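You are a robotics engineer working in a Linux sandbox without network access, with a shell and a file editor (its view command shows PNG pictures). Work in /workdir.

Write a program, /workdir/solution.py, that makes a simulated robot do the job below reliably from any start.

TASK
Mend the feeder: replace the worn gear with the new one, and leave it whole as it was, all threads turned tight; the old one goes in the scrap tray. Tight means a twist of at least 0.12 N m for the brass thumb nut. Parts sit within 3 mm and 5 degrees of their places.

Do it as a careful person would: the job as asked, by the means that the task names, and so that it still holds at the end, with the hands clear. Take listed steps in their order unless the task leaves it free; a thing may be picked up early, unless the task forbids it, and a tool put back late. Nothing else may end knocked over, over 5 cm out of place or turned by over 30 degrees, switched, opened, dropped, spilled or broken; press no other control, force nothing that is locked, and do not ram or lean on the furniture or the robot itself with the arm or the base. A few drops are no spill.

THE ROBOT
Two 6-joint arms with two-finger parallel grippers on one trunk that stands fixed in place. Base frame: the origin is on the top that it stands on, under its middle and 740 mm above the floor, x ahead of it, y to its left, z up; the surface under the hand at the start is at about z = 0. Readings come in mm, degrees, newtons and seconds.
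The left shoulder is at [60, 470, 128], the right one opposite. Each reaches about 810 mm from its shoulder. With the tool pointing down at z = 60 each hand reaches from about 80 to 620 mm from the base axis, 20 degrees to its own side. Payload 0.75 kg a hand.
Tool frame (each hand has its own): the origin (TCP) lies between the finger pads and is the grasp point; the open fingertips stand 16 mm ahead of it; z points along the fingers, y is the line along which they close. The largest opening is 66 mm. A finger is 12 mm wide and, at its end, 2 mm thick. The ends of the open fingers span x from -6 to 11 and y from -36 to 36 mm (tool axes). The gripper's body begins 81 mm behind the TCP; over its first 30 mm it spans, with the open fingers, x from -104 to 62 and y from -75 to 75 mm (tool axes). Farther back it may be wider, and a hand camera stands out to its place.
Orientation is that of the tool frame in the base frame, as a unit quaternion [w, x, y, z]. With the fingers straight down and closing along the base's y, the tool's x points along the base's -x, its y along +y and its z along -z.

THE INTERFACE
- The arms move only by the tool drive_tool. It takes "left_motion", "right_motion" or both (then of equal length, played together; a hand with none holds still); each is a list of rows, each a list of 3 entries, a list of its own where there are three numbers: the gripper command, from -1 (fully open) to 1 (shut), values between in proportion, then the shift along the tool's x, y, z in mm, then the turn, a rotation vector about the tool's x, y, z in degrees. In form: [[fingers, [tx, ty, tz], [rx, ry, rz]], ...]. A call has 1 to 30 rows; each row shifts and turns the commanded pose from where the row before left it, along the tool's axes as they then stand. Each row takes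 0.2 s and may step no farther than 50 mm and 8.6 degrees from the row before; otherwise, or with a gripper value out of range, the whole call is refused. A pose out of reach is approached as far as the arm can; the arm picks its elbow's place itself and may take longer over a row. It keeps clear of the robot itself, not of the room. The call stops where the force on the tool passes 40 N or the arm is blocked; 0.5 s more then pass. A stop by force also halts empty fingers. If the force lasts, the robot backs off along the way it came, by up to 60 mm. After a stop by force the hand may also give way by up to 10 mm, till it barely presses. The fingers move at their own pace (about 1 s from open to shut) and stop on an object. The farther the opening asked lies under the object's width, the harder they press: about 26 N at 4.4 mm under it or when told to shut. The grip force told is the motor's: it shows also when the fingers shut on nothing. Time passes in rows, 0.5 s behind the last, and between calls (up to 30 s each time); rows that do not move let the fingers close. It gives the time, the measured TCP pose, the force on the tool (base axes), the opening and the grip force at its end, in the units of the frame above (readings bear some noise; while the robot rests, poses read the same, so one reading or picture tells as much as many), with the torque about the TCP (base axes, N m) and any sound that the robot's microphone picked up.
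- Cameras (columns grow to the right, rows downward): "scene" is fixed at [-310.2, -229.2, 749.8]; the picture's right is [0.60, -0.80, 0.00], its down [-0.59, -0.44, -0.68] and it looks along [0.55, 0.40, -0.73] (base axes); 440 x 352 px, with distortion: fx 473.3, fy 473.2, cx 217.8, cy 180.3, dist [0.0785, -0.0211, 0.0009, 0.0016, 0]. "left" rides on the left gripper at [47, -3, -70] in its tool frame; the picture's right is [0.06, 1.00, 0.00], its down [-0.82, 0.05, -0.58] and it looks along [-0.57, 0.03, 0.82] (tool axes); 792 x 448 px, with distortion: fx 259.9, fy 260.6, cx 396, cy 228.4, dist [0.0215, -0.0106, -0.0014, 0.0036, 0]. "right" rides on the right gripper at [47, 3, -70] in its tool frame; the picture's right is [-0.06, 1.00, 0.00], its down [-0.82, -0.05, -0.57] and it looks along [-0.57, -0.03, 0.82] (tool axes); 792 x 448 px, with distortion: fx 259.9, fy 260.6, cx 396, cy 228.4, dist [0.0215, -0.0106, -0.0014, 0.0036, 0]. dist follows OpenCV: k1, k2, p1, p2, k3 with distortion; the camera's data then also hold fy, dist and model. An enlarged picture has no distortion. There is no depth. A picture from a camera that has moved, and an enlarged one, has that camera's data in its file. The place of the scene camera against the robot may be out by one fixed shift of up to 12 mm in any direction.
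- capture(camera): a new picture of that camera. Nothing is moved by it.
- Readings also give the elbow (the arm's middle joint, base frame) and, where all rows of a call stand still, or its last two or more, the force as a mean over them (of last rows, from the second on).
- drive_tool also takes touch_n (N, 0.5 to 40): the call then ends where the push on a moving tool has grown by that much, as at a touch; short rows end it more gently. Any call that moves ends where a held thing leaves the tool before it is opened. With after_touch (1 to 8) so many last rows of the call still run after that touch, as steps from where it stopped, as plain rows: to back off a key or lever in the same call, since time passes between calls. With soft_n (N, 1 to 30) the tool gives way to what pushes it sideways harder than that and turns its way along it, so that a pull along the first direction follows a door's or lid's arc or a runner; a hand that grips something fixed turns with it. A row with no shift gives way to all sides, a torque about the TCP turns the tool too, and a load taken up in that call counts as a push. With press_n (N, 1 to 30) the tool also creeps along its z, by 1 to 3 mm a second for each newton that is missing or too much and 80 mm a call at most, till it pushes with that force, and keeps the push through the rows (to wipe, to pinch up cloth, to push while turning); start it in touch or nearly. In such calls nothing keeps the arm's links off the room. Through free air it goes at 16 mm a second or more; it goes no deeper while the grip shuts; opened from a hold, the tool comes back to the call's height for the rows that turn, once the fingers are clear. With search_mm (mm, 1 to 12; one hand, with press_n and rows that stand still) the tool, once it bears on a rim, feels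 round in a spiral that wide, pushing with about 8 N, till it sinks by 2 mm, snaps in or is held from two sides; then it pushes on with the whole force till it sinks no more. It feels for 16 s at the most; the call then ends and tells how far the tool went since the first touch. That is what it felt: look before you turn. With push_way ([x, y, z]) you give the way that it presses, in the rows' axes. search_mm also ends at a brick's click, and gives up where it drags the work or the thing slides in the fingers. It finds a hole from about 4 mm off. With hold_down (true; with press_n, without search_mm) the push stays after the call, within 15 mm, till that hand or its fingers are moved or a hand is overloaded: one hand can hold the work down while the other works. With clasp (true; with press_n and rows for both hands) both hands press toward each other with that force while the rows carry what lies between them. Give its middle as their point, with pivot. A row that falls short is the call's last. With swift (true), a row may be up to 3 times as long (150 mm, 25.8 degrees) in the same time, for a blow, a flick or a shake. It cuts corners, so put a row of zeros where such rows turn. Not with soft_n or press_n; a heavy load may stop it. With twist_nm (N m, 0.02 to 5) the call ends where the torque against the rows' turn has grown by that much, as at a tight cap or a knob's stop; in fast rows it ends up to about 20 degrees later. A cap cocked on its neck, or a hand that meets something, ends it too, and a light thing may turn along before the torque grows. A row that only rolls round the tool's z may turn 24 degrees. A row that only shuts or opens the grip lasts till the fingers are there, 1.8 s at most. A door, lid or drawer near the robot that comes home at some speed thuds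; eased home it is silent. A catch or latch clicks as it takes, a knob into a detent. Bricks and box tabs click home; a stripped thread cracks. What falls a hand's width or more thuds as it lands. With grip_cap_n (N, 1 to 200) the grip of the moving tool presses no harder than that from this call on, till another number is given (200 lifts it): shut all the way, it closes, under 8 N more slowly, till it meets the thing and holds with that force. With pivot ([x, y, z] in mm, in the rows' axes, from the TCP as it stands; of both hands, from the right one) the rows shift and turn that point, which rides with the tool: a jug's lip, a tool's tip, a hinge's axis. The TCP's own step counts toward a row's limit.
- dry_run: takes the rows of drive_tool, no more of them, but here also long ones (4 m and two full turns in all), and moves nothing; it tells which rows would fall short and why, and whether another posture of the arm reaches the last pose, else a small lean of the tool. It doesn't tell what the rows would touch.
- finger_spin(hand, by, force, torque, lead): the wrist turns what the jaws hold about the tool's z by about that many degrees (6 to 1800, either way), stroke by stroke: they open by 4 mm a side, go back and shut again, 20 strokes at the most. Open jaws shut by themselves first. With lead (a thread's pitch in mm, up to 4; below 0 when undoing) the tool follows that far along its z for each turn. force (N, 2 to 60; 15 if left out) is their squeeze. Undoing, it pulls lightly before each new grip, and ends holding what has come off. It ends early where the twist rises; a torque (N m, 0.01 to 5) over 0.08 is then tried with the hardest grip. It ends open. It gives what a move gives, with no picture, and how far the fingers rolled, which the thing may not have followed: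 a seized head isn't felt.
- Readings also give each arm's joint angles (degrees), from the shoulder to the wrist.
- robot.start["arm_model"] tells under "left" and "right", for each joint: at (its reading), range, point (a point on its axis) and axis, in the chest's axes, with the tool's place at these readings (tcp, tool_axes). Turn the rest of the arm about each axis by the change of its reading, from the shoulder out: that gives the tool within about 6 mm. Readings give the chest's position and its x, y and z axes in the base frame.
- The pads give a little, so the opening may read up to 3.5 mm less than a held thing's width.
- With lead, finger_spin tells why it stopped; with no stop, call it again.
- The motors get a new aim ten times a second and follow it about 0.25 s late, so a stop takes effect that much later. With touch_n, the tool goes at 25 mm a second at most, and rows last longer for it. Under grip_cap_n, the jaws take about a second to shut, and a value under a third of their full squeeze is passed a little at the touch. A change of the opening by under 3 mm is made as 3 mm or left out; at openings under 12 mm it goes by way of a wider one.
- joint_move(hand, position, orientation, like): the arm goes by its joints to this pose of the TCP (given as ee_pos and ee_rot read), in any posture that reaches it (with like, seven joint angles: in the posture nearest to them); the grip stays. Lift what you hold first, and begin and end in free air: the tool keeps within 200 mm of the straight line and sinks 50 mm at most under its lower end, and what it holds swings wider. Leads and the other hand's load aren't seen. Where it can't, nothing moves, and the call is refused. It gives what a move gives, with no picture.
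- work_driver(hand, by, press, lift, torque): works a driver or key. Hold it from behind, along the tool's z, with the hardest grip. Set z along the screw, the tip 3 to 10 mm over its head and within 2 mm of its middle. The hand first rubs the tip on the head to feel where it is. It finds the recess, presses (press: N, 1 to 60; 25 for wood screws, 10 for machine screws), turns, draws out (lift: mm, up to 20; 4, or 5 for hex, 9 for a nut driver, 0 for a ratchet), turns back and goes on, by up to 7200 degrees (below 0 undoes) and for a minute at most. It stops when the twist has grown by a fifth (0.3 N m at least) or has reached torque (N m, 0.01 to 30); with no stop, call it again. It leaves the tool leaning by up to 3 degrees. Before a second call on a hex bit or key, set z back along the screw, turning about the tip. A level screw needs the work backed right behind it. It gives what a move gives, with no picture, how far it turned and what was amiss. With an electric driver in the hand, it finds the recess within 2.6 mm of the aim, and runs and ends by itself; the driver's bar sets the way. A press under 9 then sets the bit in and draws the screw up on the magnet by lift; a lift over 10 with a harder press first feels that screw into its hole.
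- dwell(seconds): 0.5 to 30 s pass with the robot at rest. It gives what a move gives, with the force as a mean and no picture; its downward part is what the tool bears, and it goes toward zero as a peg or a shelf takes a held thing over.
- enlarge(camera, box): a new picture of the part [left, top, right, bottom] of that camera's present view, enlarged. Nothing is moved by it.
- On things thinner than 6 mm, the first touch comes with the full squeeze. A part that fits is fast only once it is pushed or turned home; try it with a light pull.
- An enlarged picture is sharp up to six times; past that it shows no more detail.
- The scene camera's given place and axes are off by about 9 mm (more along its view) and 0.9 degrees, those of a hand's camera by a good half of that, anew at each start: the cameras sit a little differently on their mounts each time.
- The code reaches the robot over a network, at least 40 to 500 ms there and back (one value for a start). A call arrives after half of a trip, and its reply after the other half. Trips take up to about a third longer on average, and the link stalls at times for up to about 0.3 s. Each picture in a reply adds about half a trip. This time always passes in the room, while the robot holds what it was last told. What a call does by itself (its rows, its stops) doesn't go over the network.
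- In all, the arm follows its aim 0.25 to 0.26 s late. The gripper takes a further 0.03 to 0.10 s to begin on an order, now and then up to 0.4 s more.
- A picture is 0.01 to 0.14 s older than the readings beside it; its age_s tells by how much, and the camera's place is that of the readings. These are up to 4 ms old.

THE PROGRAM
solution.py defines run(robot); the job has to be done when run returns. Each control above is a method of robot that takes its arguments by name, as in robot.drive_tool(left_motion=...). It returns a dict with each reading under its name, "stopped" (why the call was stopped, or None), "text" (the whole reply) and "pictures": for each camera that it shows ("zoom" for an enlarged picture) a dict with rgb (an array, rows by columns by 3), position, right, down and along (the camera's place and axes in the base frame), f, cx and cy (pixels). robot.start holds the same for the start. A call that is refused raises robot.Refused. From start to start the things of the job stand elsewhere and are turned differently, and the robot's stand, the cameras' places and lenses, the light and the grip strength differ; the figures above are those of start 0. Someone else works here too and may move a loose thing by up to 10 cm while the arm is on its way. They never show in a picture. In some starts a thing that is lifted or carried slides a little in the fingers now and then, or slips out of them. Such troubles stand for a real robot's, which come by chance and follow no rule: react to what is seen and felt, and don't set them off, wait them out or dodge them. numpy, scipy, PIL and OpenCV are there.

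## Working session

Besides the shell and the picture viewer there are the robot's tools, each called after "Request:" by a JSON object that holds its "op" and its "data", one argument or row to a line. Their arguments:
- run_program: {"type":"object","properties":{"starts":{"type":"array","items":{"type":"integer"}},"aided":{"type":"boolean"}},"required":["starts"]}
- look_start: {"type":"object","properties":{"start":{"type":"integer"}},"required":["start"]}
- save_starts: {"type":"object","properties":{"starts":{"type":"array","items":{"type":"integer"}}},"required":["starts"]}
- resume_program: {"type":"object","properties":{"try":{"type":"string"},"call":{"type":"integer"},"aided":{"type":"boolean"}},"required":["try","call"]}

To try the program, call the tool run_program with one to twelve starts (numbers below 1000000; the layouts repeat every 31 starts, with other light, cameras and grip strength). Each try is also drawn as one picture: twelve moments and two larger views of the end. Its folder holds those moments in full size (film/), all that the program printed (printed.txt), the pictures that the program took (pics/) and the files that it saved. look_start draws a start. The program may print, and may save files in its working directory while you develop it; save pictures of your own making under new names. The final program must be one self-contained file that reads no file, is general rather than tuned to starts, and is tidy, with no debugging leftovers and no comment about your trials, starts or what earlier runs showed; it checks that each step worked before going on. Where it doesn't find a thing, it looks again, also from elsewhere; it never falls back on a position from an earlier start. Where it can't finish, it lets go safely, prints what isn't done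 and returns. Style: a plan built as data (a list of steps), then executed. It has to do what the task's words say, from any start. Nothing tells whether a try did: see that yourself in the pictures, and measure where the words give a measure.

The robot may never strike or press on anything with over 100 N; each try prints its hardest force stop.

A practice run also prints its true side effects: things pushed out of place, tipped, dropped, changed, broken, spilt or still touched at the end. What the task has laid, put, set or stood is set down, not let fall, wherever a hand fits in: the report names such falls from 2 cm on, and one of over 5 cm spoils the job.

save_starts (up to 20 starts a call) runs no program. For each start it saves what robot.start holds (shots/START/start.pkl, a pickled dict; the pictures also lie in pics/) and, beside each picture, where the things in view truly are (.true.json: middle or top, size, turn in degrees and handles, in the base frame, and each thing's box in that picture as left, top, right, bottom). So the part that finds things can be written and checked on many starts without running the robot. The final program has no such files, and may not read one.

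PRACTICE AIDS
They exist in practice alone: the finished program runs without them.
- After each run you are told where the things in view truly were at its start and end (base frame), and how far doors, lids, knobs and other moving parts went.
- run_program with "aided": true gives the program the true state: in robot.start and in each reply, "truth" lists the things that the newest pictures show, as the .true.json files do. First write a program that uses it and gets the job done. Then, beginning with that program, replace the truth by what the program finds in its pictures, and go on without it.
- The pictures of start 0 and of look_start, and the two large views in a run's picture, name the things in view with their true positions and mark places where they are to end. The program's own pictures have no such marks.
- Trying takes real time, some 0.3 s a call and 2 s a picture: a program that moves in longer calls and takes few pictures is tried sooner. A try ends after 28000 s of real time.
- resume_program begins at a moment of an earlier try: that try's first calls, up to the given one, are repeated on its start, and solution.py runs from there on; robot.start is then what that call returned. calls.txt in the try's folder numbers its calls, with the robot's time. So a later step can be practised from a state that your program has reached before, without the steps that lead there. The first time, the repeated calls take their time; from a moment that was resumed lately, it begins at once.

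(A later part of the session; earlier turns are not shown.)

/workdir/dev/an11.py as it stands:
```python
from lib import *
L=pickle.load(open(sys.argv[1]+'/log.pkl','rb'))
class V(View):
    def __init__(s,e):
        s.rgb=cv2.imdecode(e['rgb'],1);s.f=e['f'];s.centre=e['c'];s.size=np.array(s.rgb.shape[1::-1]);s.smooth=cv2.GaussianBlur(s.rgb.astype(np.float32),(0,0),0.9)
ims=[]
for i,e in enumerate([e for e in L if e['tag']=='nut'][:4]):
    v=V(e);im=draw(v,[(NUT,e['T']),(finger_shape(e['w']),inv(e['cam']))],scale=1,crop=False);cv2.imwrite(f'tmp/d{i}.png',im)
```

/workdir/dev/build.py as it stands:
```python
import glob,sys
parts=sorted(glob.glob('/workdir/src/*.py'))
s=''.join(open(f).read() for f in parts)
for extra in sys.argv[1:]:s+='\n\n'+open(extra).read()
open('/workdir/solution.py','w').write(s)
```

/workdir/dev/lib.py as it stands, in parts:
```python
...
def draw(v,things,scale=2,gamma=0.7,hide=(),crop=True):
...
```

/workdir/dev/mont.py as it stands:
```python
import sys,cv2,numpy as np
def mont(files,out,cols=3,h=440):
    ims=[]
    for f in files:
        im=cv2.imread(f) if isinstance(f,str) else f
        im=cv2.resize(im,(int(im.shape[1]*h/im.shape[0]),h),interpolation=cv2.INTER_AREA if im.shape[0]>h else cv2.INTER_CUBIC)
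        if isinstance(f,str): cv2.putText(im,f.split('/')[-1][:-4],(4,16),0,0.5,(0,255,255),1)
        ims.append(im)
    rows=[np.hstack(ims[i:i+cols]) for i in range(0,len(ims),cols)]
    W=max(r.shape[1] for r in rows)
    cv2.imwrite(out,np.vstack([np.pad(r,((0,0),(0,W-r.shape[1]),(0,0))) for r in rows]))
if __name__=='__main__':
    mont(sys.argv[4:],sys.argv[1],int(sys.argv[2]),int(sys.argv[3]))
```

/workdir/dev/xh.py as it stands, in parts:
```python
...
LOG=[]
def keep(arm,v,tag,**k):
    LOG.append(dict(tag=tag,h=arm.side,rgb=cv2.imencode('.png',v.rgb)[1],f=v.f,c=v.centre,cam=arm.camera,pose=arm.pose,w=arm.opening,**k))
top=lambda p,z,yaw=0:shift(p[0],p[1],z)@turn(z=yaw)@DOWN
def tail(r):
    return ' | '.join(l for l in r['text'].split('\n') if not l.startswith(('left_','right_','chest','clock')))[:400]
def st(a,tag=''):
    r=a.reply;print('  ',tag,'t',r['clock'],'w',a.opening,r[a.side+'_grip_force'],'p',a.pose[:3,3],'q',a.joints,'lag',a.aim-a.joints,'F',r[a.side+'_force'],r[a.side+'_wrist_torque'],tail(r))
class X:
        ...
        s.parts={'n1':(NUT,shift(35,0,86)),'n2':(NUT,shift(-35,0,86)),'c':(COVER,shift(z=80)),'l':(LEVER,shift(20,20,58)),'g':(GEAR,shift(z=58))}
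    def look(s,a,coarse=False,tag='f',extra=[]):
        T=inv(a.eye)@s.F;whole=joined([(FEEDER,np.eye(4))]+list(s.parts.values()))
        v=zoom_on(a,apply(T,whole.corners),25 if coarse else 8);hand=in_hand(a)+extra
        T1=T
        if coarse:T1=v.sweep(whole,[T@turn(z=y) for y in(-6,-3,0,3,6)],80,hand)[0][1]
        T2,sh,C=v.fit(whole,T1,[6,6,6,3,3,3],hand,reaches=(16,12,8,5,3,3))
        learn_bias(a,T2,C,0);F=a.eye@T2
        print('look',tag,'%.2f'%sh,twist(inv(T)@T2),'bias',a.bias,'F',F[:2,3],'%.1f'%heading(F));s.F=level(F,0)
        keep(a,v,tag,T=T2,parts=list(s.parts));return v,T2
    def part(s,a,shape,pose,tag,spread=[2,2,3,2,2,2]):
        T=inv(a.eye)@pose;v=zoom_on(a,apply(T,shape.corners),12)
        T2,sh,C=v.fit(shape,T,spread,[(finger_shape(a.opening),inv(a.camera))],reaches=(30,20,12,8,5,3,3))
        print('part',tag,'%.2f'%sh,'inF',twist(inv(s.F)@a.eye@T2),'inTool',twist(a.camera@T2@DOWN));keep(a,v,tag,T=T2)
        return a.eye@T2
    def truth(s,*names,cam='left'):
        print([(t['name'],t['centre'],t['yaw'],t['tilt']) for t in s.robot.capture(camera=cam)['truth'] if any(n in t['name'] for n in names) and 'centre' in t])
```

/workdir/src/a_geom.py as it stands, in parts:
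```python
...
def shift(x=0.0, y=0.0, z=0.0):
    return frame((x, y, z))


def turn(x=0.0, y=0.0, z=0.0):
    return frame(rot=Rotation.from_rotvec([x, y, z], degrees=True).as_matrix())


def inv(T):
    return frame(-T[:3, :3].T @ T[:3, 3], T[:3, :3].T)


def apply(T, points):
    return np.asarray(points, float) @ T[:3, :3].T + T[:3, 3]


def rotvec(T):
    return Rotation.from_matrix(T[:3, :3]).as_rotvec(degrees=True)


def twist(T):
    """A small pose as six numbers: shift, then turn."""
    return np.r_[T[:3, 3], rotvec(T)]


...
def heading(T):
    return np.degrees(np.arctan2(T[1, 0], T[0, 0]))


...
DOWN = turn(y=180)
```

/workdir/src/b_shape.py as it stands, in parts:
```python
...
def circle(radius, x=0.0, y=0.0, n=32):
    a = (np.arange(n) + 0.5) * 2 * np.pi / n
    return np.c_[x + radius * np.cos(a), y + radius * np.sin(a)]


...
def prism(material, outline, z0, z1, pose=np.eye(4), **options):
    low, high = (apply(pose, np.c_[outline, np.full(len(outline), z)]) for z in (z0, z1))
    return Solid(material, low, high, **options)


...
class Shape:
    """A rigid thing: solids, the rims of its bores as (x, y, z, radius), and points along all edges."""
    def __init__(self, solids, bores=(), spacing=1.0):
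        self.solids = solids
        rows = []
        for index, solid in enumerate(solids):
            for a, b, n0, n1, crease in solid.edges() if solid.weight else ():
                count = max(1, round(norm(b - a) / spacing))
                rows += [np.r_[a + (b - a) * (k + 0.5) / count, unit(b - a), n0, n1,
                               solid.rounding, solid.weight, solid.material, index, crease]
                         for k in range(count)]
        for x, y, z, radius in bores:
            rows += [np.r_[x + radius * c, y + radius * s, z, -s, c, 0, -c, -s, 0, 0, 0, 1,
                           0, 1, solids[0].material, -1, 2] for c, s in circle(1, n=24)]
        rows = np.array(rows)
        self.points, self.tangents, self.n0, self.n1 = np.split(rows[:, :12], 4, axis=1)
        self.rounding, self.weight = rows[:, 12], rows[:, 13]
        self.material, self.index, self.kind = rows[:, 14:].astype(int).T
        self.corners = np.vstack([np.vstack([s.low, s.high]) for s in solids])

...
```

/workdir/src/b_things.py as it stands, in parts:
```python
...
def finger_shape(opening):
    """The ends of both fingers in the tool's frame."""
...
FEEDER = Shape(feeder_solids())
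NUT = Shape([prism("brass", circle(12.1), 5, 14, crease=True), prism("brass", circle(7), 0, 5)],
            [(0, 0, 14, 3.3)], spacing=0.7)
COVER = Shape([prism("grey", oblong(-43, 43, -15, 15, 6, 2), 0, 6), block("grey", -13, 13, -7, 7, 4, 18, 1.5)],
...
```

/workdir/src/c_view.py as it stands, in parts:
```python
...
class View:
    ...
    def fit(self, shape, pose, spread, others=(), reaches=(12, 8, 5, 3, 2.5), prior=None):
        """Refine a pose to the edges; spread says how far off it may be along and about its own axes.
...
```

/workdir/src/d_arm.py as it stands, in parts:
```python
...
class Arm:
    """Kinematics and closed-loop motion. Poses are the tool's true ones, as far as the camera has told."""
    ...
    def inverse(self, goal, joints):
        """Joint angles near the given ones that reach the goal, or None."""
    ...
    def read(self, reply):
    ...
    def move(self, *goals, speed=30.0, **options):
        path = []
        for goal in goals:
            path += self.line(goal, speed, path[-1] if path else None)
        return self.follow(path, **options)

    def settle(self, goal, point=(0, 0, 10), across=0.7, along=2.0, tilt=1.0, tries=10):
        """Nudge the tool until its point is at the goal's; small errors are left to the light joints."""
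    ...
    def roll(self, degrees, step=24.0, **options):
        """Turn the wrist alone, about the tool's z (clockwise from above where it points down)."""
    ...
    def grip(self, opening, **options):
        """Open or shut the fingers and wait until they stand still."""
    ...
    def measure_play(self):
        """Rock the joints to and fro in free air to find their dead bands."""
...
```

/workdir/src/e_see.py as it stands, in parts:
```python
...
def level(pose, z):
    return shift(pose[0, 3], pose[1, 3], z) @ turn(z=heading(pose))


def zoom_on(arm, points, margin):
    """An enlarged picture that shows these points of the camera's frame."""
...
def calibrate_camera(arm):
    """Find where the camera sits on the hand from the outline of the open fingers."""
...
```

View /workdir/tmp/m.png

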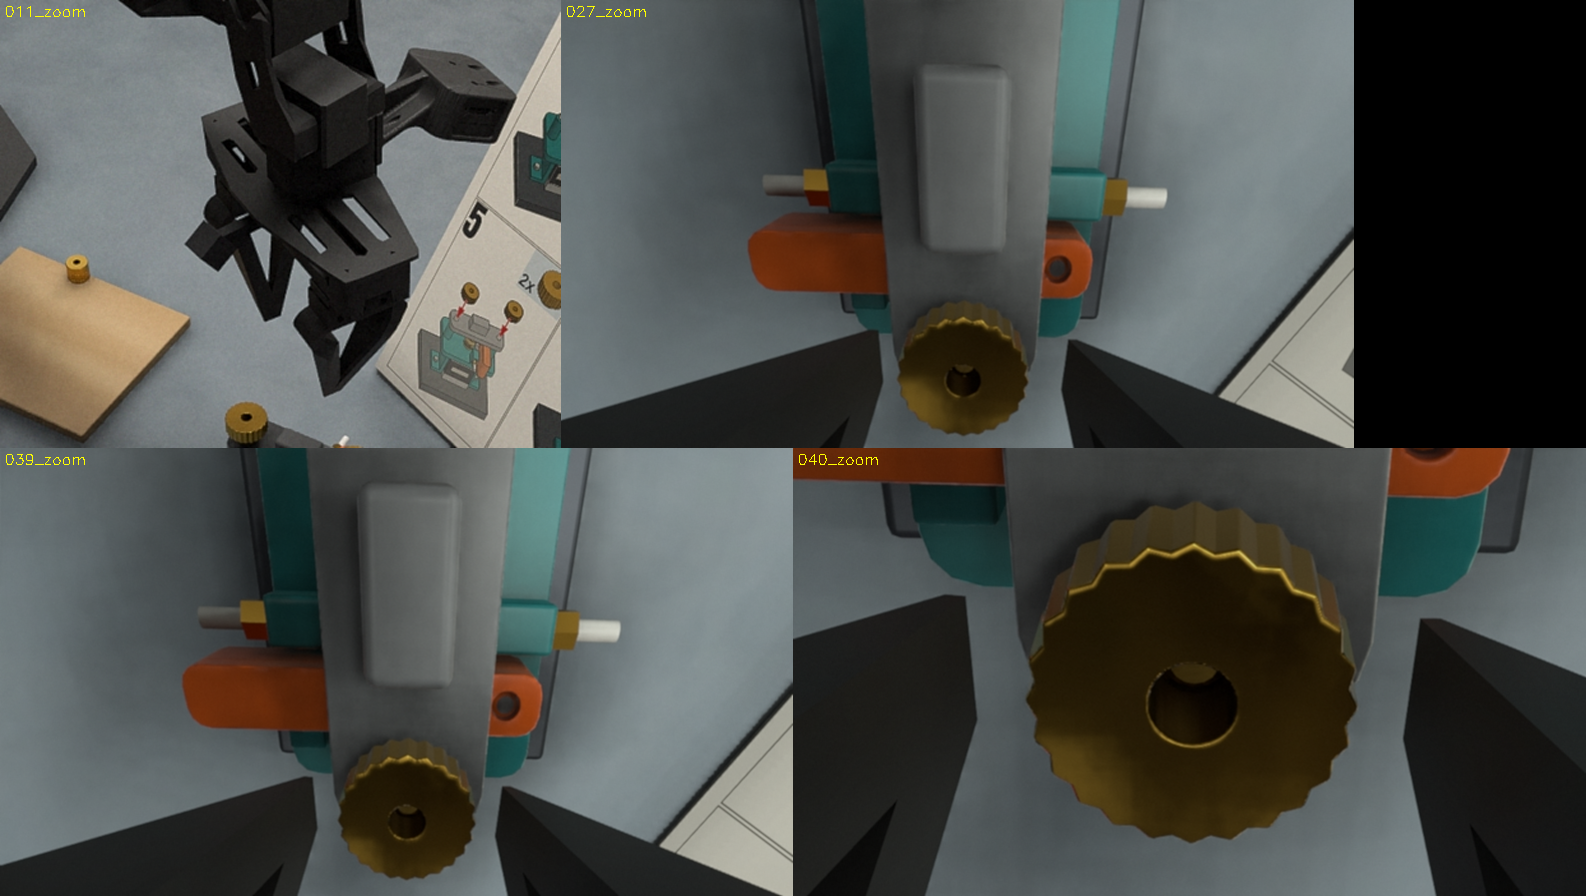

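```bash
cd /workdir; cat >> dev/lib.py <<'E'
class V(View):
    def __init__(s,e):
        s.rgb=cv2.imdecode(e['rgb'],1);s.f=e['f'];s.centre=e['c'];s.size=np.array(s.rgb.shape[1::-1]);s.smooth=cv2.GaussianBlur(s.rgb.astype(np.float32),(0,0),0.9)
def load(run):return pickle.load(open(glob.glob(f'/workdir/runs/{run}*/log.pkl')[0],'rb'))
def sheet(ims,cols,h,out='/workdir/tmp/m.png'):
    fs=[]
    for i,im in enumerate(ims):cv2.imwrite(f'/workdir/tmp/d{i}.png',im);fs.append(f'/workdir/tmp/d{i}.png')
    mont(fs,out,cols,h)
E
python3 dev/an11.py runs/013_start2 && python3 dev/mont.py tmp/m.png 2 360 tmp/d{0,1,2,3}.png
```

```text
(no output)
```

View /workdir/tmp/m.png

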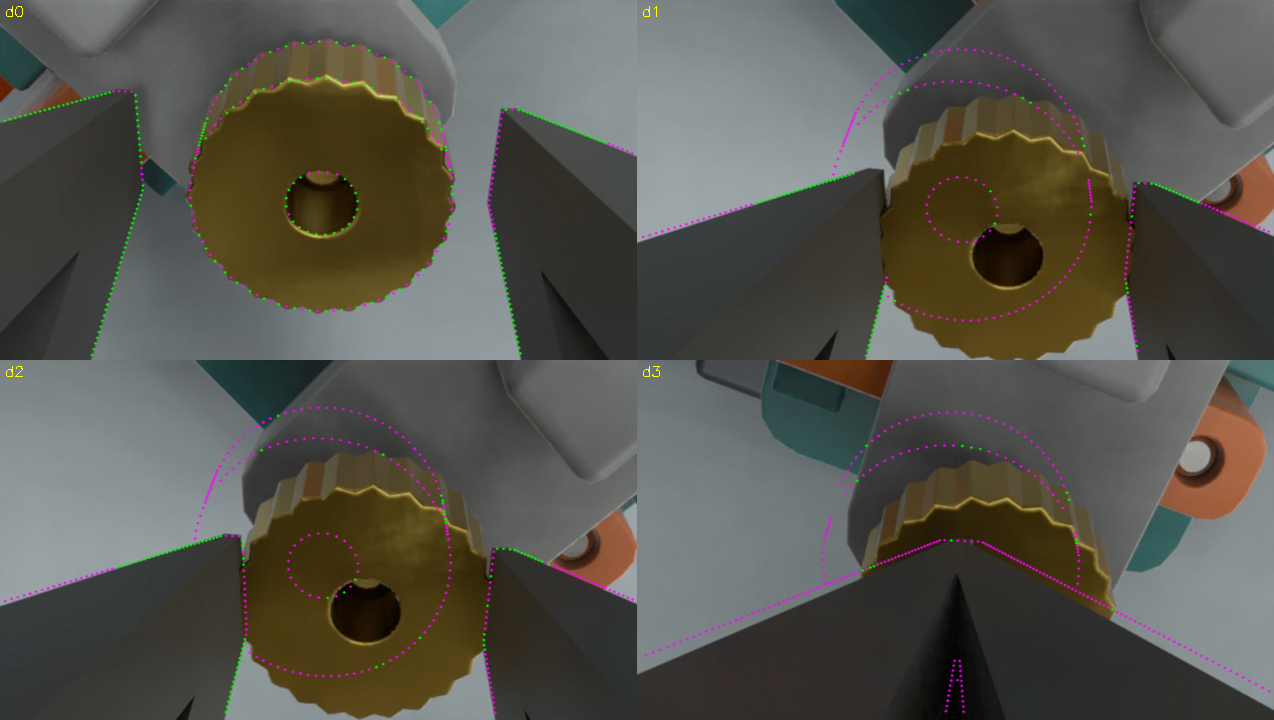

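```bash
cd /workdir; grep '^look' runs/013_start2/printed.txt | cut -c1-200; cat > dev/an12.py <<'E'
from lib import *
for e in load('013'):
    if e['tag']=='f':
        T=inv(e['T'])@inv(e['cam']);print('tool in F',T[:3,3]-[35,0,0],rotvec(T@DOWN),e['w'],'nut in tool',apply(inv(T),[35,0,95]))
E
python3 dev/an12.py; sed -n 30,42p runs/013_start2/calls.txt
```

```text
look f 0.87 [-1.01  4.74 -2.59  0.86  0.7  -0.65] bias [ 0.   -0.13 -0.26  0.59 -0.55  0.01] F [161.98  -4.97] -58.6
look f 0.90 [-0.52  1.11 -0.49  0.88  0.12  0.09] bias [ 0.   -0.15 -0.35  1.38 -0.83  0.01] F [158.66  -7.16] -58.5
look f 0.88 [ 0.26  0.   -0.01  0.02 -0.03 -0.06] bias [ 0.   -0.15 -0.35  1.41 -0.81  0.01] F [158.61  -7.31] -58.6
look f 0.84 [-0.04  0.24 -0.18  0.06  0.01  0.05] bias [ 0.   -0.16 -0.36  1.46 -0.82  0.01] F [158.56  -7.35] -58.5
look f 0.75 [ 1.02  1.21  0.15 -0.98 -0.23 -0.2 ] bias [ 0.   -0.19 -0.27  0.61 -0.37  0.01] F [163.97  -3.67] -58.8
look f 0.75 [ 0.26 -0.28  0.27 -0.07 -0.07  0.12] bias [ 0.   -0.17 -0.24  0.57 -0.33  0.01] F [164.    -3.56] -58.7
look f 0.83 [-0.88 -0.01  0.25  0.21  1.1   0.33] bias [ 0.   -0.11 -0.4   0.49 -1.13  0.01] F [165.14  -7.77] -58.4
look f 0.84 [ 0.29 -0.35 -0.38 -0.04  0.15 -0.  ] bias [ 0.   -0.14 -0.44  0.4  -1.17  0.01] F [165.58  -8.65] -58.4
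look f 0.82 [-0.21  0.16  0.12  0.01  0.09  0.22] bias [ 0.   -0.13 -0.44  0.39 -1.25  0.01] F [165.78  -8.77] -58.2
look f 0.83 [-0.22 -0.07 -0.02  0.04  0.1  -0.03] bias [ 0.   -0.12 -0.46  0.4  -1.32  0.01] F [165.67  -9.14] -58.2
look f 0.82 [ 0.65  0.35  0.06  0.07 -0.18 -0.28] bias [ 0.   -0.12 -0.43  0.51 -1.23  0.01] F [165.52  -9.  ] -58.5
look f 0.81 [-0.38  0.41  0.14 -0.02  0.02  0.28] bias [ 0.   -0.11 -0.43  0.49 -1.25  0.01] F [165.83  -8.49] -58.2
tool in F [-36.75  10.24 175.16] [-0.7  -2.   58.08] 65.9 nut in tool [ -8.83 -34.47  81.34]
tool in F [  1.38   1.13 135.62] [ -0.5   -0.46 -45.11] 34.0 nut in tool [ 0.6  -1.57 40.62]
tool in F [  0.42  -0.36 122.53] [ -0.08   0.58 -45.16] 34.0 nut in tool [ 0.31  0.09 27.53]
tool in F [ -0.25  -0.17 109.42] [ -0.07   0.21 -45.13] 34.0 nut in tool [-0.1   0.33 14.42]
tool in F [  0.68   0.36 113.87] [ 1.08 -0.38 44.71] 23.3 nut in tool [ 0.98 -0.06 18.86]
tool in F [  0.97   0.67 115.7 ] [ 1.01 -0.49 44.61] 23.3 nut in tool [ 1.46 -0.05 20.68]
tool in F [ -1.06  -2.95 118.86] [ 0.38 -1.71 17.91] 0.0 nut in tool [-1.18  2.44 23.91]
tool in F [ -1.61  -2.67 118.34] [ 0.54 -1.58 17.74] 0.0 nut in tool [-1.68  1.94 23.41]
tool in F [ -0.69  -3.25 118.1 ] [ 0.33 -1.85 17.59] 0.0 nut in tool [-0.88  2.87 23.14]
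tool in F [ -1.04  -3.18 118.76] [ 0.37 -1.83 17.65] 0.0 nut in tool [-1.18  2.68 23.81]
tool in F [ -1.44  -3.23 118.57] [ 0.38 -1.58 17.64] 0.0 nut in tool [-1.68  2.59 23.63]
tool in F [ -1.89  -1.99 118.11] [ 0.6  -1.38 17.87] 0.0 nut in tool [-1.83  1.16 23.17]
30 35.4 s drive_tool
31 36.2 s drive_tool
32 37.1 s drive_tool
33 38.0 s drive_tool
34 39.4 s drive_tool
35 41.3 s drive_tool
36 42.8 s drive_tool
37 43.9 s drive_tool
38 44.8 s drive_tool
39 46.2 s drive_tool
40 47.3 s drive_tool
41 48.8 s drive_tool
42 49.9 s drive_tool
```

```bash
cd /workdir; python3 - <<'E'
s=open('src/b_shape.py').read()
s=s.replace('''        rows = np.array(rows)
''','''        rows = np.array(rows)
        for index, solid in enumerate(solids):
            buried = (rows[:, :3] @ solid.normals.T < solid.offsets + 0.01).all(1)
            rows = rows[~(buried & (rows[:, 14] == solid.material) & (rows[:, 15] != index) & (rows[:, 16] != 2))]
''')
open('src/b_shape.py','w').write(s)
s=open('src/b_things.py').read()
s=s.replace('''NUT = Shape([prism("brass", circle(12.1), 5, 14, crease=True), prism("brass", circle(7), 0, 5)],
            [(0, 0, 14, 3.3)], spacing=0.7)''','''NUT = Shape([prism("brass", circle(12.5, n=6), 5, 14, turn(z=15 * k), crease=True) for k in range(4)]
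            + [prism("brass", circle(7), 0, 5)], [(0, 0, 14, 3.3)], spacing=0.5)
ROUGH_NUT = Shape([prism("brass", circle(12.1), 5, 14, crease=True), prism("brass", circle(7), 0, 5)],
                  [(0, 0, 14, 3.3)], spacing=0.7)''')
open('src/b_things.py','w').write(s)
E
cat > dev/an11.py <<'E'
from lib import *
ims=[]
for run in('011','013'):
  F=None
  for e in load(run):
    if e['tag']=='f':F=e['T'];continue
    if len(ims)>=(2 if run=='011' else 6):continue
    v=V(e);o=[(finger_shape(e['w']),inv(e['cam']))];t=time.time()
    T,sh,_=v.fit(ROUGH_NUT,F@shift(35,0,86),[2,2,3,2,2,2],o,reaches=(20,12,8,5))
    T2,sh2,_=max((v.fit(NUT,T@turn(z=y),[1,1,2,1,1,4],o,reaches=(5,3,2.5)) for y in(-5,0,5)),key=lambda r:r[1])
    print('%.2f %.2f'%(sh,sh2),twist(inv(F)@T),twist(inv(F)@T2),time.time()-t)
    ims.append(draw(v,[(NUT,T2)],scale=1,hide=o))
sheet(ims,3,400)
E
python3 dev/an11.py
```

```text
0.53 0.90 [34.98 -0.09 85.84 -0.76  0.49 -0.15] [35.11 -0.08 85.62 -0.68  0.32 -0.25] 0.08749079704284668
0.42 0.82 [34.99 -0.07 86.3  -0.32 -0.1   0.16] [35.13  0.02 85.72 -0.48 -0.03 -0.03] 0.07593703269958496
0.53 0.87 [35.12  0.05 85.11  0.12  0.35 -0.08] [35.18 -0.03 84.96  0.    0.34 -0.12] 0.09092330932617188
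0.50 0.91 [35.24  0.05 86.66 -0.5   0.06  0.05] [35.24  0.03 86.43 -0.51  0.26 -1.22] 0.08390593528747559
0.59 0.89 [35.27  0.31 86.87  0.13  0.68  0.01] [35.27  0.09 86.9  -0.32  0.44 -1.88] 0.08046531677246094
0.47 0.85 [35.22  0.04 86.17 -0.43 -0.06  0.01] [35.   -0.02 86.91 -0.4  -0.23 -3.6 ] 0.06917595863342285
```

View /workdir/tmp/m.png

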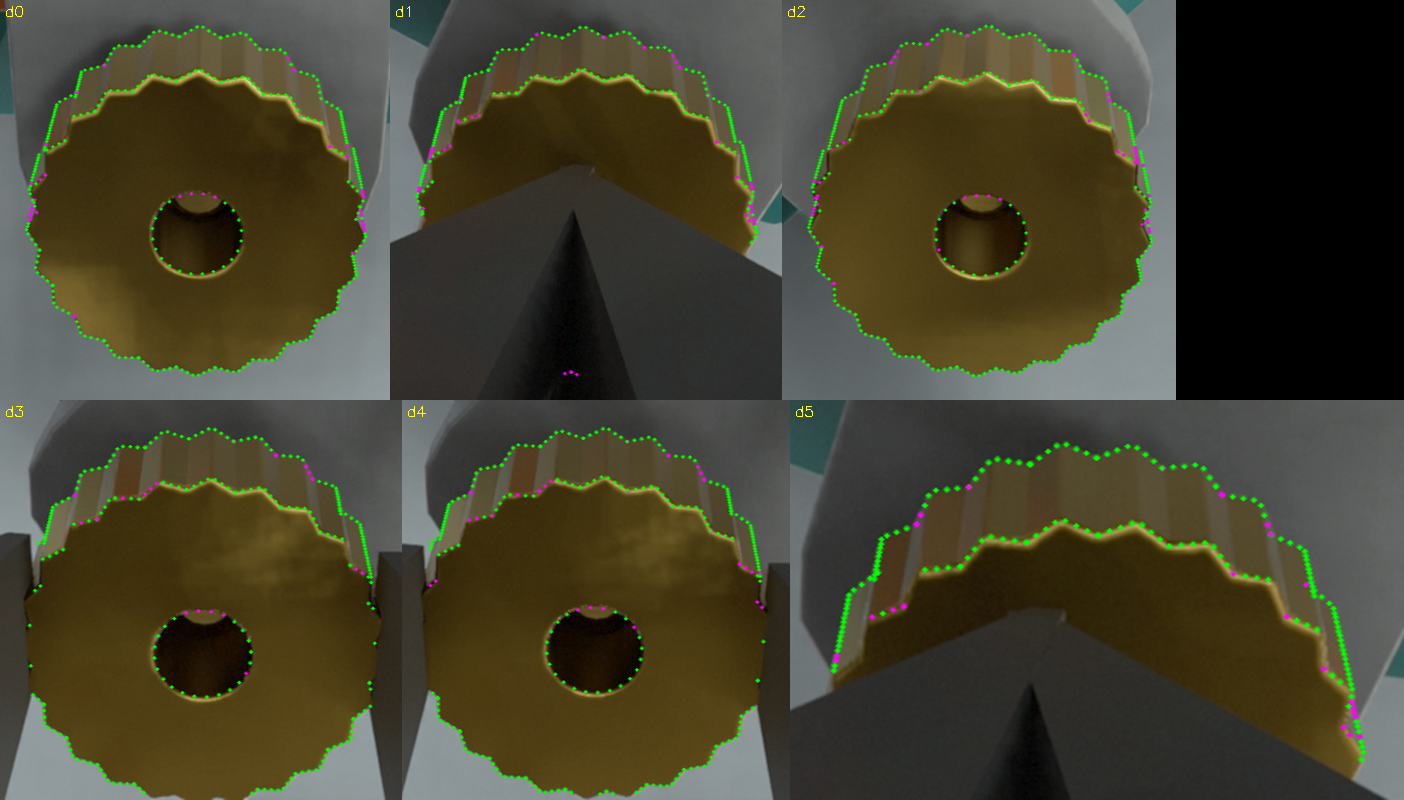

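```bash
cd /workdir; python3 - <<'E'
s=open('dev/xh.py').read()
a=s.index('    def part(');b=s.index('    def truth(')
s=s[:a]+'''    def part(s,a,shape,rel,tag,spread=[2,2,3,2,2,2],show=True):
        """rel: pose in the feeder frame"""
        TF=inv(a.eye)@s.F;T=TF@rel;v=zoom_on(a,apply(T,shape.corners),12);o=[(finger_shape(a.opening),inv(a.camera))]
        if shape is NUT:
            T,sh,_=v.fit(ROUGH_NUT,T,spread,o,reaches=(30,20,12,8,5))
            T2,sh,_=max((v.fit(NUT,T@turn(z=y),[1,1,2,1,1,4],o,reaches=(5,3,2.5)) for y in(-5,0,5)),key=lambda r:r[1])
        else:T2,sh,C=v.fit(shape,T,spread,o,reaches=(30,20,12,8,5,3,3))
        if show:print('part',tag,'%.2f'%sh,'inF',twist(inv(TF)@T2),'inTool',twist(a.camera@T2@DOWN))
        keep(a,v,tag,T=T2)
        return inv(TF)@T2
'''+s[b:]
s=s.replace("tag='f',extra=[]):","tag='f',extra=[],show=True):").replace("        print('look',tag,'%.2f'%sh,twist(inv(T)@T2),'bias',a.bias,'F',F[:2,3],'%.1f'%heading(F));s.F=level(F,0)","        if show:print('look',tag,'%.2f'%sh,twist(inv(T)@T2),'F',F[:2,3],'%.1f'%heading(F))\n        s.F=level(F,0)")
s=s.replace("'chest','clock')","'chest','clock','left joints','right joints')")
open('dev/xh.py','w').write(s)
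E
cat > dev/x2.py <<'E'
def unscrew(x,a,key,sx,y0,span=200):
    n=lambda:apply(x.F,[sx,0,0])
    a.grip(32)
    a.move(top(n(),150,y0));x.look(a,True)
    a.move(top(n(),123,y0),speed=8);a.settle(top(n(),123,y0),along=3,across=1.2);x.look(a)
    a.move(top(n(),110,y0),speed=5);a.settle(top(n(),109,y0))
    del x.parts[key];N=shift(sx,0,86);zs=[]
    for i in range(22):
        x.look(a,show=False);N=x.part(a,NUT,N,'nut',show=False);zs.append(N[2,3])
        T=inv(x.F)@a.pose;print('stroke',i,'t',a.reply['clock'],'nut',twist(N)[:5],'tool',apply(T,[0,0,14])-[sx,0,0],'lag',a.aim-a.joints)
        if N[2,3]>93 or (i>4 and N[2,3]>89 and N[2,3]-zs[-4]<.5):break
        a.settle(top(n(),N[2,3]+(23.5 if i<3 else 22.5),y0),across=1.2,along=2)
        a.grip(0);a.roll(-span);w=a.opening;x.truth('nut') if i%4==3 else 0
        a.grip(30);a.roll(span)
    a.settle(top(n(),N[2,3]+22.5,y0),across=1.2,along=2);a.grip(0);st(a,'final')
    a.move(shift(z=8)@a.pose,speed=2);st(a,'pull');x.look(a);x.truth('nut','feeder')
    a.move(shift(z=40)@a.pose,speed=10)
def inspect(x,a,b,tag,drop=25):
    P=np.array([150,20,200.]);a.move(top(P,200,0))
    for i,(yaw,pitch) in enumerate(((0,50),(-60,50),(60,50),(0,65))):
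        a.move(top(P,200,yaw-90))
        R=turn(z=90)@turn(y=-pitch)@DOWN;c=P-[0,0,drop]
        ax=R[:3,:3]@[-.57,0,.82];b.move(shift(*(c-110*ax))@R)
        v=zoom_on(b,apply(inv(b.eye),[c+[0,0,25],c-[0,0,25],c+[45*(tag in'cl'),0,0],c-[45*(tag in'cl'),0,0]]),10);keep(b,v,'side '+tag)
    b.move(shift(200,-300,260)@DOWN)
def park(x,a,xy,yaw,z):
    a.move(top(xy,170,yaw),top(xy,z+18,yaw));st(a,'above')
    s=a.move(shift(z=-30)@a.pose,speed=4,touch_n=4);st(a,'down')
    a.grip(45);a.move(shift(z=40)@a.pose,speed=10)
    v=zoom_on(a,apply(inv(a.eye),[[*xy,10]]),90);keep(a,v,'parked')
    a.move(top(xy,170,yaw))
def tour(x,a,tag):
    a.grip(66)
    for yaw,z in((-130,135),(-60,125),(0,135),(60,125),(110,140)):
        a.move(top(x.F[:3,3],z+10,yaw)@shift(-25));x.look(a,True,tag,show=False)
def take(x,a,key,G,w):
    shape,seat=x.parts[key];g=lambda:x.F@seat@G
    a.grip(w);a.move(shift(z=60)@g());x.look(a,True);a.move(shift(z=25)@g(),speed=10);a.settle(shift(z=25)@g(),along=3,across=1.2);x.look(a)
    a.move(g(),speed=5);a.settle(g(),across=1);x.look(a,tag='pre '+key);a.grip(0);st(a,'grip '+key);x.look(a,tag='grip '+key)
    del x.parts[key]
    a.move(shift(z=10)@a.pose,speed=3);st(a,'lift');x.look(a,tag='lift '+key)
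    a.move(shift(z=20)@a.pose,speed=4);st(a,'lift');x.look(a,tag='lift '+key);x.truth('feeder','gear','lever')
    a.move(shift(z=40)@a.pose,speed=10)
def run(robot):
  try:
    x=X(robot);a=x.L;b=x.R
    b.move(shift(200,-300,280)@DOWN)
    a.move(top(x.F[:3,3],280),top(x.F[:3,3],170))
    calibrate_camera(a);a.measure_play()
    x.look(a,True)
    unscrew(x,a,'n1',35,-120);inspect(x,a,b,'n');park(x,a,(230,130),0,22.5)
    unscrew(x,a,'n2',-35,-110,180);park(x,a,(240,190),0,22.5)
    tour(x,a,'cover')
    take(x,a,'c',shift(2,0,23)@DOWN,30);inspect(x,a,b,'c');park(x,a,(260,260),0,23)
    tour(x,a,'lever')
    take(x,a,'l',shift(0,-3,29)@turn(z=90)@DOWN,24);inspect(x,a,b,'l');park(x,a,(260,340),0,29)
    tour(x,a,'gear')
    take(x,a,'g',shift(0,0,22)@turn(z=90)@DOWN,26);inspect(x,a,b,'g');park(x,a,(330,200),90,22)
    tour(x,a,'bare')
  finally:
    pickle.dump(LOG,open('log.pkl','wb'))
E
python3 dev/build.py dev/xh.py dev/x2.py; python3 - <<'E'
import sys;sys.path.insert(0,'/workdir/dev')
from lib import *
class R:start=pickle.load(open('/workdir/shots/2/start.pkl','rb'))
b=Arm(R,'right');a=Arm(R,'left')
for pitch in(50,65):
    R_=turn(z=90)@turn(y=-pitch)@DOWN;ax=R_[:3,:3]@[-.57,0,.82];c=np.array([150,20,175.]);G=shift(*(c-110*ax))@R_
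    print(ax,G[:3,3],b.inverse(G,b.inverse(shift(200,-300,280)@DOWN,b.joints)),apply(G,[[-104,0,-81],[62,0,-81]]))
print(b.limits)
E
```

```text
[ 0.    0.99 -0.09] [150.   -89.4  184.95] [ 68.43 -16.98 130.34  42.4   24.66 -54.  ] [[ 150.    -84.6   316.68]
 [ 150.   -191.3   189.52]]
[0.   0.98 0.17] [150.   -88.25 156.29] [  65.85  -13.04  143.1   119.3    25.15 -132.59] [[ 150.   -117.71  284.78]
 [ 150.   -187.86  134.34]]
[[-175.  175.]
 [-104.   70.]
 [   2.  178.]
 [-175.  175.]
 [-105.  126.]
 [-175.  175.]]
```

```bash
cd /workdir; sed -i 's/(0,65))/(0,57))/' dev/x2.py; python3 dev/build.py dev/xh.py dev/x2.py
```

```text
(no output)
```

Request:
{"op": "run_program", "data": {
  "starts": [2],
  "aided": true
}}

```text
start 2: the program crashed; ended at 601 s after 400 calls; force stops 20, the hardest at 59 N; side effects: feeder cover is still touched; picture: runs/014_start2/film.png
truly, at the start (base frame, mm): filament feeder middle [161.0, -2.0, 46.0], turned -58.0 degrees; new gear middle [136.0, 284.0, 16.0], turned 71.0 degrees; idler lever middle [162.0, -20.0, 68.0], turned -58.0 degrees; feeder cover middle [161.0, -2.0, 89.0], turned -58.0 degrees; brass thumb nut middle [143.0, 27.0, 93.0], turned -58.0 degrees; brass thumb nut middle [180.0, -32.0, 93.0], turned -58.0 degrees; worn gear middle [161.0, -2.0, 65.0], turned -58.0 degrees; scrap tray top [177.0, -254.0, 4.0], turned -76.0 degrees; feeder leaflet middle [396.0, -93.0, 133.0], turned -84.0 degrees; scrap tray middle [177.0, -254.0, 11.0], turned -76.0 degrees; spares board middle [94.0, 239.0, 8.0], turned -59.0 degrees
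truly, at the end (base frame, mm): filament feeder middle [160.0, 39.0, 46.0], turned -102.0 degrees; new gear middle [136.0, 284.0, 16.0], turned 71.0 degrees; idler lever middle [148.0, 26.0, 68.0], turned -100.0 degrees; feeder cover middle [160.0, 39.0, 89.0], turned -102.0 degrees; brass thumb nut middle [167.0, 74.0, 98.0], turned -70.0 degrees; brass thumb nut middle [232.0, 135.0, 7.0], turned -52.0 degrees; scrap tray top [177.0, -254.0, 4.0], turned -76.0 degrees; spares board middle [94.0, 239.0, 8.0], turned -59.0 degrees; scrap tray middle [177.0, -254.0, 11.0], turned -76.0 degrees; feeder leaflet middle [396.0, -93.0, 133.0], turned -84.0 degrees
-0.07, 0.04] stops so far: 14, the hardest at 59 N
look lift l 0.04 [ 2.56  0.24  0.57 -0.71  0.18 -0.72] F [144.61  39.69] -40.8
[('filament feeder', [152.0, 41.0, 52.0], -97.0, 7), ('new gear', [136.0, 284.0, 16.0], 71.0, 0), ('idler lever', [139.0, 28.0, 72.0], -99.0, 7), ('feeder cover', [145.0, 40.0, 98.0], -97.0, 21), ('worn gear', [150.0, 41.0, 71.0], -110.0, 7), ('feeder leaflet', [396.0, -93.0, 133.0], -84.0, 0)]
   above t 542.0 w 0.0 25.4 p [256.15 340.25  47.02] q [ 32.69  -8.98 141.94   1.98  50.81  32.13] lag [ 0.26  1.   -0.05 -1.01 -0.31  0.71] F [2.0, -0.9, 4.8] [0.15, 0.14, -0.06] stops so far: 14, the hardest at 59 N
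   down t 543.8 w 0.0 25.7 p [252.99 341.88  32.22] q [ 32.76  -6.88 143.51   2.04  47.8   32.1 ] lag [0. 0. 0. 0. 0. 0.] F [0.6, -0.7, 3.4] [-0.15, -0.21, 0.04] stops so far: 14, the hardest at 59 N | stopped in row 5 (left hand): the force on the tool changed by as much as was asked; the commanded pose now lies on the row's line, as far along as the tool got
look f 0.07 [ 4.64  1.12 -1.69 -0.47 -0.32 -5.96] F [166.49  35.77] -50.8
    settle 5 blocked [ -2.14   3.94 -22.9    4.86   1.18  -0.14]
look f 0.07 [-0.61  0.44  2.14  0.48  0.67 -0.22] F [166.22  33.48] -51.0
Traceback (most recent call last):
  File "solution.py", line 738, in run
    take(x,a,'g',shift(0,0,22)@turn(z=90)@DOWN,26);inspect(x,a,b,'g');park(x,a,(330,200),90,22)
    ~~~~^^^^^^^^^^^^^^^^^^^^^^^^^^^^^^^^^^^^^^^^^^
  File "solution.py", line 719, in take
    a.move(g(),speed=5);a.settle(g(),across=1);x.look(a,tag='pre '+key);a.grip(0);st(a,'grip '+key);x.look(a,tag='grip '+key)
                        ~~~~~~~~^^^^^^^^^^^^^^
  File "solution.py", line 543, in settle
    self.follow([self.joints + step] * 2)
    ~~~~~~~~~~~^^^^^^^^^^^^^^^^^^^^^^^^^^
  File "solution.py", line 493, in follow
    return self.drive(aims, **options)
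           ~~~~~~~~~~^^^^^^^^^^^^^^^^^
  File "solution.py", line 476, in drive
    reply = self.robot.drive_tool(**{self.side + "_motion": self.rows(batch)}, **options)
Refused: row 1 steps farther than a row can; nothing moved
```

```bash
cd /workdir; cut -c1-210 runs/014_start2/printed.txt | grep -v '^look' | grep -v settle | head -70
```

```text
calib 0.9397160766135819 [-4.89  5.26 -0.1  -0.65 -0.22  0.26]
play [0.11 0.66 0.43 0.18 0.22 0.24] [[-0.13, 0.3, 0.03, 0.3], [0.34, 0.78, 0.87, 0.92], [0.45, 0.04, 1.23, 0.18], [0.77, -0.27, 0.66, -0.34], [0.05, 0.2, 0.51, 0.23], [-0.33, 0.47, 0.29, 0.63]]
stroke 0 t 28.4 nut [35.28 -0.12 85.66 -0.04  0.48] tool [ 0.13 -1.01 93.95] lag [-0.15  0.09  0.17  0.38 -0.03  0.07]
stroke 1 t 38.4 nut [35.29 -0.14 86.13 -0.05  0.33] tool [-0.52 -2.13 93.02] lag [-0.3   0.01  0.1   0.4  -0.02 -0.84]
stroke 2 t 52.4 nut [35.34 -0.12 86.74  0.13  0.27] tool [ 0.49 -0.96 96.03] lag [ 0.04 -0.01  0.03  0.46 -0.05 -0.55]
stroke 3 t 61.8 nut [35.28 -0.16 87.2   0.05  0.26] tool [-0.7  -1.06 95.55] lag [ 0.06 -0.04  0.02  0.32 -0.2  -0.48]
[('brass thumb nut', [143.0, 27.0, 93.0], -58.0, 0), ('brass thumb nut', [180.0, -32.0, 95.0], 23.0, 0)]
stroke 4 t 76.2 nut [35.29 -0.17 87.79  0.01  0.4 ] tool [-0.44 -0.75 95.84] lag [-0.01  0.   -0.05  0.45 -0.16 -0.43]
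stroke 5 t 85.8 nut [35.12 -0.1  88.45  0.08  0.43] tool [ 0.13 -0.99 96.08] lag [ 0.08  0.01 -0.01  0.37 -0.16 -0.33]
stroke 6 t 95.2 nut [35.37 -0.1  89.02  0.18  0.18] tool [-0.92 -1.43 96.19] lag [-0.05  0.01  0.02  0.54 -0.03 -0.78]
stroke 7 t 107.0 nut [35.35 -0.21 89.25  0.03  0.18] tool [-0.19  1.38 96.59] lag [ 0.04  0.05  0.04  0.4  -0.19 -0.45]
[('brass thumb nut', [147.0, 28.0, 93.0], -60.0, 0), ('brass thumb nut', [182.0, -33.0, 97.0], 104.0, 0)]
stroke 8 t 125.7 nut [35.39 -0.18 90.08  0.14  0.38] tool [  1.48  -1.04 101.01] lag [ 0.02 -0.1   0.17  0.5  -0.07 -0.32]
stroke 9 t 137.0 nut [35.11 -0.12 90.81  0.15  0.73] tool [-2.05  0.79 97.4 ] lag [ 0.02 -0.06  0.44  0.45 -0.38 -0.6 ]
stroke 10 t 148.1 nut [35.8  -0.3  91.17  0.2   0.25] tool [ 2.1  -0.59 98.89] lag [ 0.03 -0.06 -0.1   0.44  0.19 -0.64]
stroke 11 t 158.8 nut [35.71 -0.27 91.23  0.18  0.34] tool [-0.38  0.06 99.67] lag [ 0.03 -0.08  0.02  0.5  -0.08 -0.44]
[('brass thumb nut', [150.0, 28.0, 93.0], -62.0, 0), ('brass thumb nut', [183.0, -34.0, 99.0], -175.0, 1)]
stroke 12 t 169.0 nut [35.07 -0.41 91.16  0.09  0.28] tool [-1.03 -0.2  99.95] lag [ 0.01 -0.08  0.05  0.43 -0.18 -0.27]
   final t 171.9 w 23.3 32.7 p [179.6  -37.83 114.54] q [ 76.75  35.78  59.17  -1.61  86.28 -43.82] lag [ 0.07 -0.08  0.16  0.51 -0.21 -0.24] F [-2.5, 8.6, 0.3] [-0.12, -0.08, 0.0] 
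   pull t 173.4 w 23.3 33.3 p [179.18 -36.38 121.1 ] q [ 76.75  35.79  57.9   -1.58  88.11 -43.81] lag [ 0.07 -0.59 -0.12  0.49 -0.25 -0.25] F [-2.1, 8.8, -4.7] [-0.26, -0.08, 0.0] 
[('filament feeder', [167.0, -3.0, 46.0], -62.0, 0), ('feeder cover', [167.0, -3.0, 89.0], -62.0, 0), ('brass thumb nut', [150.0, 28.0, 93.0], -62.0, 0), ('brass thumb nut', [182.0, -33.0, 106.0], -173.0, 0), (
   above t 208.2 w 23.3 33.4 p [232.11 130.04  42.13] q [ 63.05  13.8  109.83  -1.28  57.17  63.71] lag [ 0.12  0.58  0.42  0.32 -0.11 -0.35] F [1.7, -2.6, 3.6] [0.12, 0.13, 0.01] 
   down t 210.4 w 23.3 32.9 p [231.9  130.    23.38] q [ 63.08  15.81 111.09  -1.27  53.89  63.8 ] lag [0. 0. 0. 0. 0. 0.] F [-1.0, 1.4, -1.7] [-0.23, -0.16, -0.04] stopped in row 7 (left hand): the force on th
stroke 0 t 227.6 nut [-35.05  -0.15  85.96  -0.09   0.3 ] tool [ 0.16  0.18 95.49] lag [-0.29 -0.02 -0.55 -0.18 -0.41  0.09]
stroke 1 t 237.5 nut [-34.83  -0.03  86.6   -0.03   0.24] tool [ 1.65  1.75 96.29] lag [-0.13  0.   -0.36 -0.07 -0.42  0.15]
stroke 2 t 251.3 nut [-34.81   0.01  87.07  -0.08   0.31] tool [-0.29  1.9  96.61] lag [ 0.04 -0.79 -0.23 -0.16 -0.44 -0.1 ]
stroke 3 t 268.5 nut [-34.88  -0.09  87.48  -0.24   0.33] tool [ 0.97  1.48 99.05] lag [-0.03 -0.56 -0.09  0.01 -0.55 -0.24]
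[('brass thumb nut', [148.0, 25.0, 95.0], -61.0, 0), ('brass thumb nut', [232.0, 135.0, 7.0], -52.0, 0)]
stroke 4 t 281.4 nut [-34.96  -0.19  87.98  -0.21   0.27] tool [-0.1   2.05 97.93] lag [-0.19 -0.03 -0.3  -0.07 -0.83 -0.01]
stroke 5 t 292.6 nut [-34.87  -0.21  88.52  -0.06   0.1 ] tool [-0.16  0.74 95.21] lag [-0.03 -0.1   0.09 -0.07 -0.5  -0.26]
stroke 6 t 301.8 nut [-34.94  -0.21  88.94  -0.14   0.14] tool [-0.62  1.19 95.21] lag [-0.   -0.09  0.09  0.05 -0.65  0.05]
stroke 7 t 312.2 nut [-34.82   0.16  89.04  -0.12  -0.6 ] tool [ 2.09 -1.01 97.66] lag [-0.01 -0.25 -0.21 -0.02 -0.52 -0.14]
[('brass thumb nut', [147.0, 25.0, 97.0], -58.0, 0), ('brass thumb nut', [232.0, 135.0, 7.0], -52.0, 0)]
stroke 8 t 322.9 nut [-35.26   0.06  89.09  -0.19  -0.95] tool [-0.14  1.04 97.85] lag [ 0.08 -0.2  -0.19 -0.08 -0.53  0.09]
stroke 9 t 331.7 nut [-35.38  -0.    89.43  -0.2   -1.01] tool [ 0.24  0.21 98.06] lag [-0.03 -0.19 -0.09  0.08 -0.41 -0.22]
   final t 336.7 w 23.3 33.3 p [147.03  13.18 111.8 ] q [ 79.11  23.19  80.52  -0.9   79.   -31.33] lag [-0.17  0.02 -0.22 -0.08 -0.67  0.48] F [-2.0, 11.2, 0.2] [-0.2, -0.17, -0.06] 
   pull t 338.2 w 23.3 33.5 p [147.82  16.07 112.25] q [ 79.03  23.21  80.4   -1.08  79.93 -31.22] lag [-0.08 -1.31 -1.21  0.11  0.01  0.38] F [-0.1, 4.8, -12.0] [-0.35, -0.02, -0.05] 
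[('filament feeder', [165.0, -2.0, 47.0], -61.0, 1), ('feeder cover', [165.0, -4.0, 90.0], -61.0, 1), ('brass thumb nut', [148.0, 27.0, 99.0], 124.0, 1), ('brass thumb nut', [232.0, 135.0, 7.0], -52.0, 0), ('fe
   above t 342.2 w 23.1 33.1 p [165.34  51.06 124.03] q [ 75.8   19.74  83.64  -0.72  84.97 -12.63] lag [0. 0. 0. 0. 0. 0.] F [-2.8, 16.3, -7.4] [-0.12, -0.24, 0.0] stops so far: 1, the hardest at 40 N | stoppe
   down t 343.4 w 23.1 32.7 p [165.24  51.66 123.4 ] q [ 75.82  19.75  83.76  -0.78  84.99 -12.62] lag [0. 0. 0. 0. 0. 0.] F [0.1, -0.3, -0.5] [-0.25, -0.12, -0.02] stops so far: 1, the hardest at 40 N | stoppe
   grip c t 399.1 w 0.0 25.4 p [164.54   8.96 129.19] q [77.47 23.69 79.22  1.79 78.73 37.24] lag [-0.19 -0.23  0.55  0.28 -0.87  0.15] F [-0.6, -0.4, 2.2] [0.24, 0.11, -0.01] stops so far: 2, the hardest at 58
   lift t 401.2 w 0.0 25.6 p [163.29   9.16 139.3 ] q [77.48 23.71 77.49  1.79 80.6  37.22] lag [-0.19 -1.    0.    0.27 -0.54  0.13] F [-1.1, 2.2, -5.6] [-0.3, -0.03, 0.03] stops so far: 2, the hardest at 58 N
   lift t 403.3 w 0.0 25.6 p [161.55   7.74 157.4 ] q [77.48 23.63 73.88  1.83 84.42 37.2 ] lag [-0.2  -1.42  0.23  0.23 -0.68  0.18] F [-0.6, 1.5, -5.2] [-0.27, -0.01, -0.01] stops so far: 2, the hardest at 58
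[('filament feeder', [153.0, 42.0, 46.0], -106.0, 0), ('new gear', [136.0, 284.0, 16.0], 71.0, 0), ('idler lever', [140.0, 31.0, 68.0], -107.0, 0), ('feeder cover', [153.0, 43.0, 89.0], -106.0, 0), ('worn gear'
   above t 435.6 w 0.0 25.6 p [258.79 261.12  45.13] q [ 46.16  -0.73 130.91   1.72  52.42  46.2 ] lag [-0.11  0.73  1.17 -0.04 -1.71  0.36] F [2.3, -1.3, 4.8] [0.17, 0.12, -0.07] stops so far: 2, the hardest a
   down t 437.8 w 0.0 26.2 p [257.81 262.37  24.29] q [ 46.19   2.01 132.69   1.62  48.08  46.19] lag [0. 0. 0. 0. 0. 0.] F [0.4, 1.0, 0.8] [-0.26, -0.2, 0.04] stops so far: 2, the hardest at 58 N | stopped in 
   grip l t 505.1 w 0.0 25.4 p [170.93  40.83 124.92] q [ 75.04  16.73  93.38   1.5   67.55 123.77] lag [-0.45  0.01 -0.02  0.02 -0.55  0.76] F [-1.3, 2.2, 4.1] [0.19, 0.05, -0.13] stops so far: 14, the hardest
   lift t 507.1 w 0.0 26.5 p [169.81  40.38 128.76] q [ 75.1   16.7   92.27   1.58  69.3  124.59] lag [-0.51 -1.12 -0.58 -0.1  -0.11 -0.02] F [-2.3, 3.8, -7.3] [-0.18, -0.13, -0.04] stops so far: 14, the hardes
   lift t 509.2 w 0.0 26.7 p [172.53  44.07 138.91] q [ 74.78  16.67  90.36   1.4   72.58 124.89] lag [-0.18 -1.94 -1.36  0.04  0.15 -0.01] F [-1.2, 1.8, -18.3] [-0.19, -0.07, 0.04] stops so far: 14, the hardes
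[('filament feeder', [152.0, 41.0, 52.0], -97.0, 7), ('new gear', [136.0, 284.0, 16.0], 71.0, 0), ('idler lever', [139.0, 28.0, 72.0], -99.0, 7), ('feeder cover', [145.0, 40.0, 98.0], -97.0, 21), ('worn gear', 
   above t 542.0 w 0.0 25.4 p [256.15 340.25  47.02] q [ 32.69  -8.98 141.94   1.98  50.81  32.13] lag [ 0.26  1.   -0.05 -1.01 -0.31  0.71] F [2.0, -0.9, 4.8] [0.15, 0.14, -0.06] stops so far: 14, the hardest 
   down t 543.8 w 0.0 25.7 p [252.99 341.88  32.22] q [ 32.76  -6.88 143.51   2.04  47.8   32.1 ] lag [0. 0. 0. 0. 0. 0.] F [0.6, -0.7, 3.4] [-0.15, -0.21, 0.04] stops so far: 14, the hardest at 59 N | stopped 
Traceback (most recent call last):
  File "solution.py", line 738, in run
    take(x,a,'g',shift(0,0,22)@turn(z=90)@DOWN,26);inspect(x,a,b,'g');park(x,a,(330,200),90,22)
    ~~~~^^^^^^^^^^^^^^^^^^^^^^^^^^^^^^^^^^^^^^^^^^
  File "solution.py", line 719, in take
    self.follow([self.joints + step] * 2)
    ~~~~~~~~~~~^^^^^^^^^^^^^^^^^^^^^^^^^^
  File "solution.py", line 493, in follow
    return self.drive(aims, **options)
           ~~~~~~~~~~^^^^^^^^^^^^^^^^^
  File "solution.py", line 476, in drive
    reply = self.robot.drive_tool(**{self.side + "_motion": self.rows(batch)}, **options)
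```

```bash
cd /workdir; cat > dev/an11.py <<'E'
from lib import *
L=load('014');ims=[]
for e in L:
    if e['tag']=='side n':
        im=V(e).rgb;ims.append((255*(im/255.)**.7).astype(np.uint8)[:,150:650,::-1])
N=[e for e in L if e['tag']=='nut']
ims=ims[:1]+ims[3:]
for e in (N[12],N[19],N[20],N[22]):
    ims.append(draw(V(e),[(NUT,e['T'])],scale=1,hide=[(finger_shape(e['w']),inv(e['cam']))]))
sheet(ims,3,400)
E
python3 dev/an11.py; awk '$2>318 && $2<341' runs/014_start2/calls.txt | tr '\n' ';'
```

```text
239 318.4 s drive_tool;240 318.6 s capture;241 320.6 s drive_tool;242 322.9 s drive_tool;243 323.1 s enlarge;244 323.5 s enlarge;245 324.8 s drive_tool;246 325.7 s drive_tool;247 327.9 s drive_tool;248 329.4 s drive_tool;249 331.7 s drive_tool;250 332.0 s enlarge;251 332.4 s enlarge;252 333.6 s drive_tool;253 334.7 s drive_tool;254 335.8 s drive_tool;255 336.7 s drive_tool;256 338.2 s drive_tool;257 338.5 s enlarge;258 338.9 s capture;259 340.5 s drive_tool;
```

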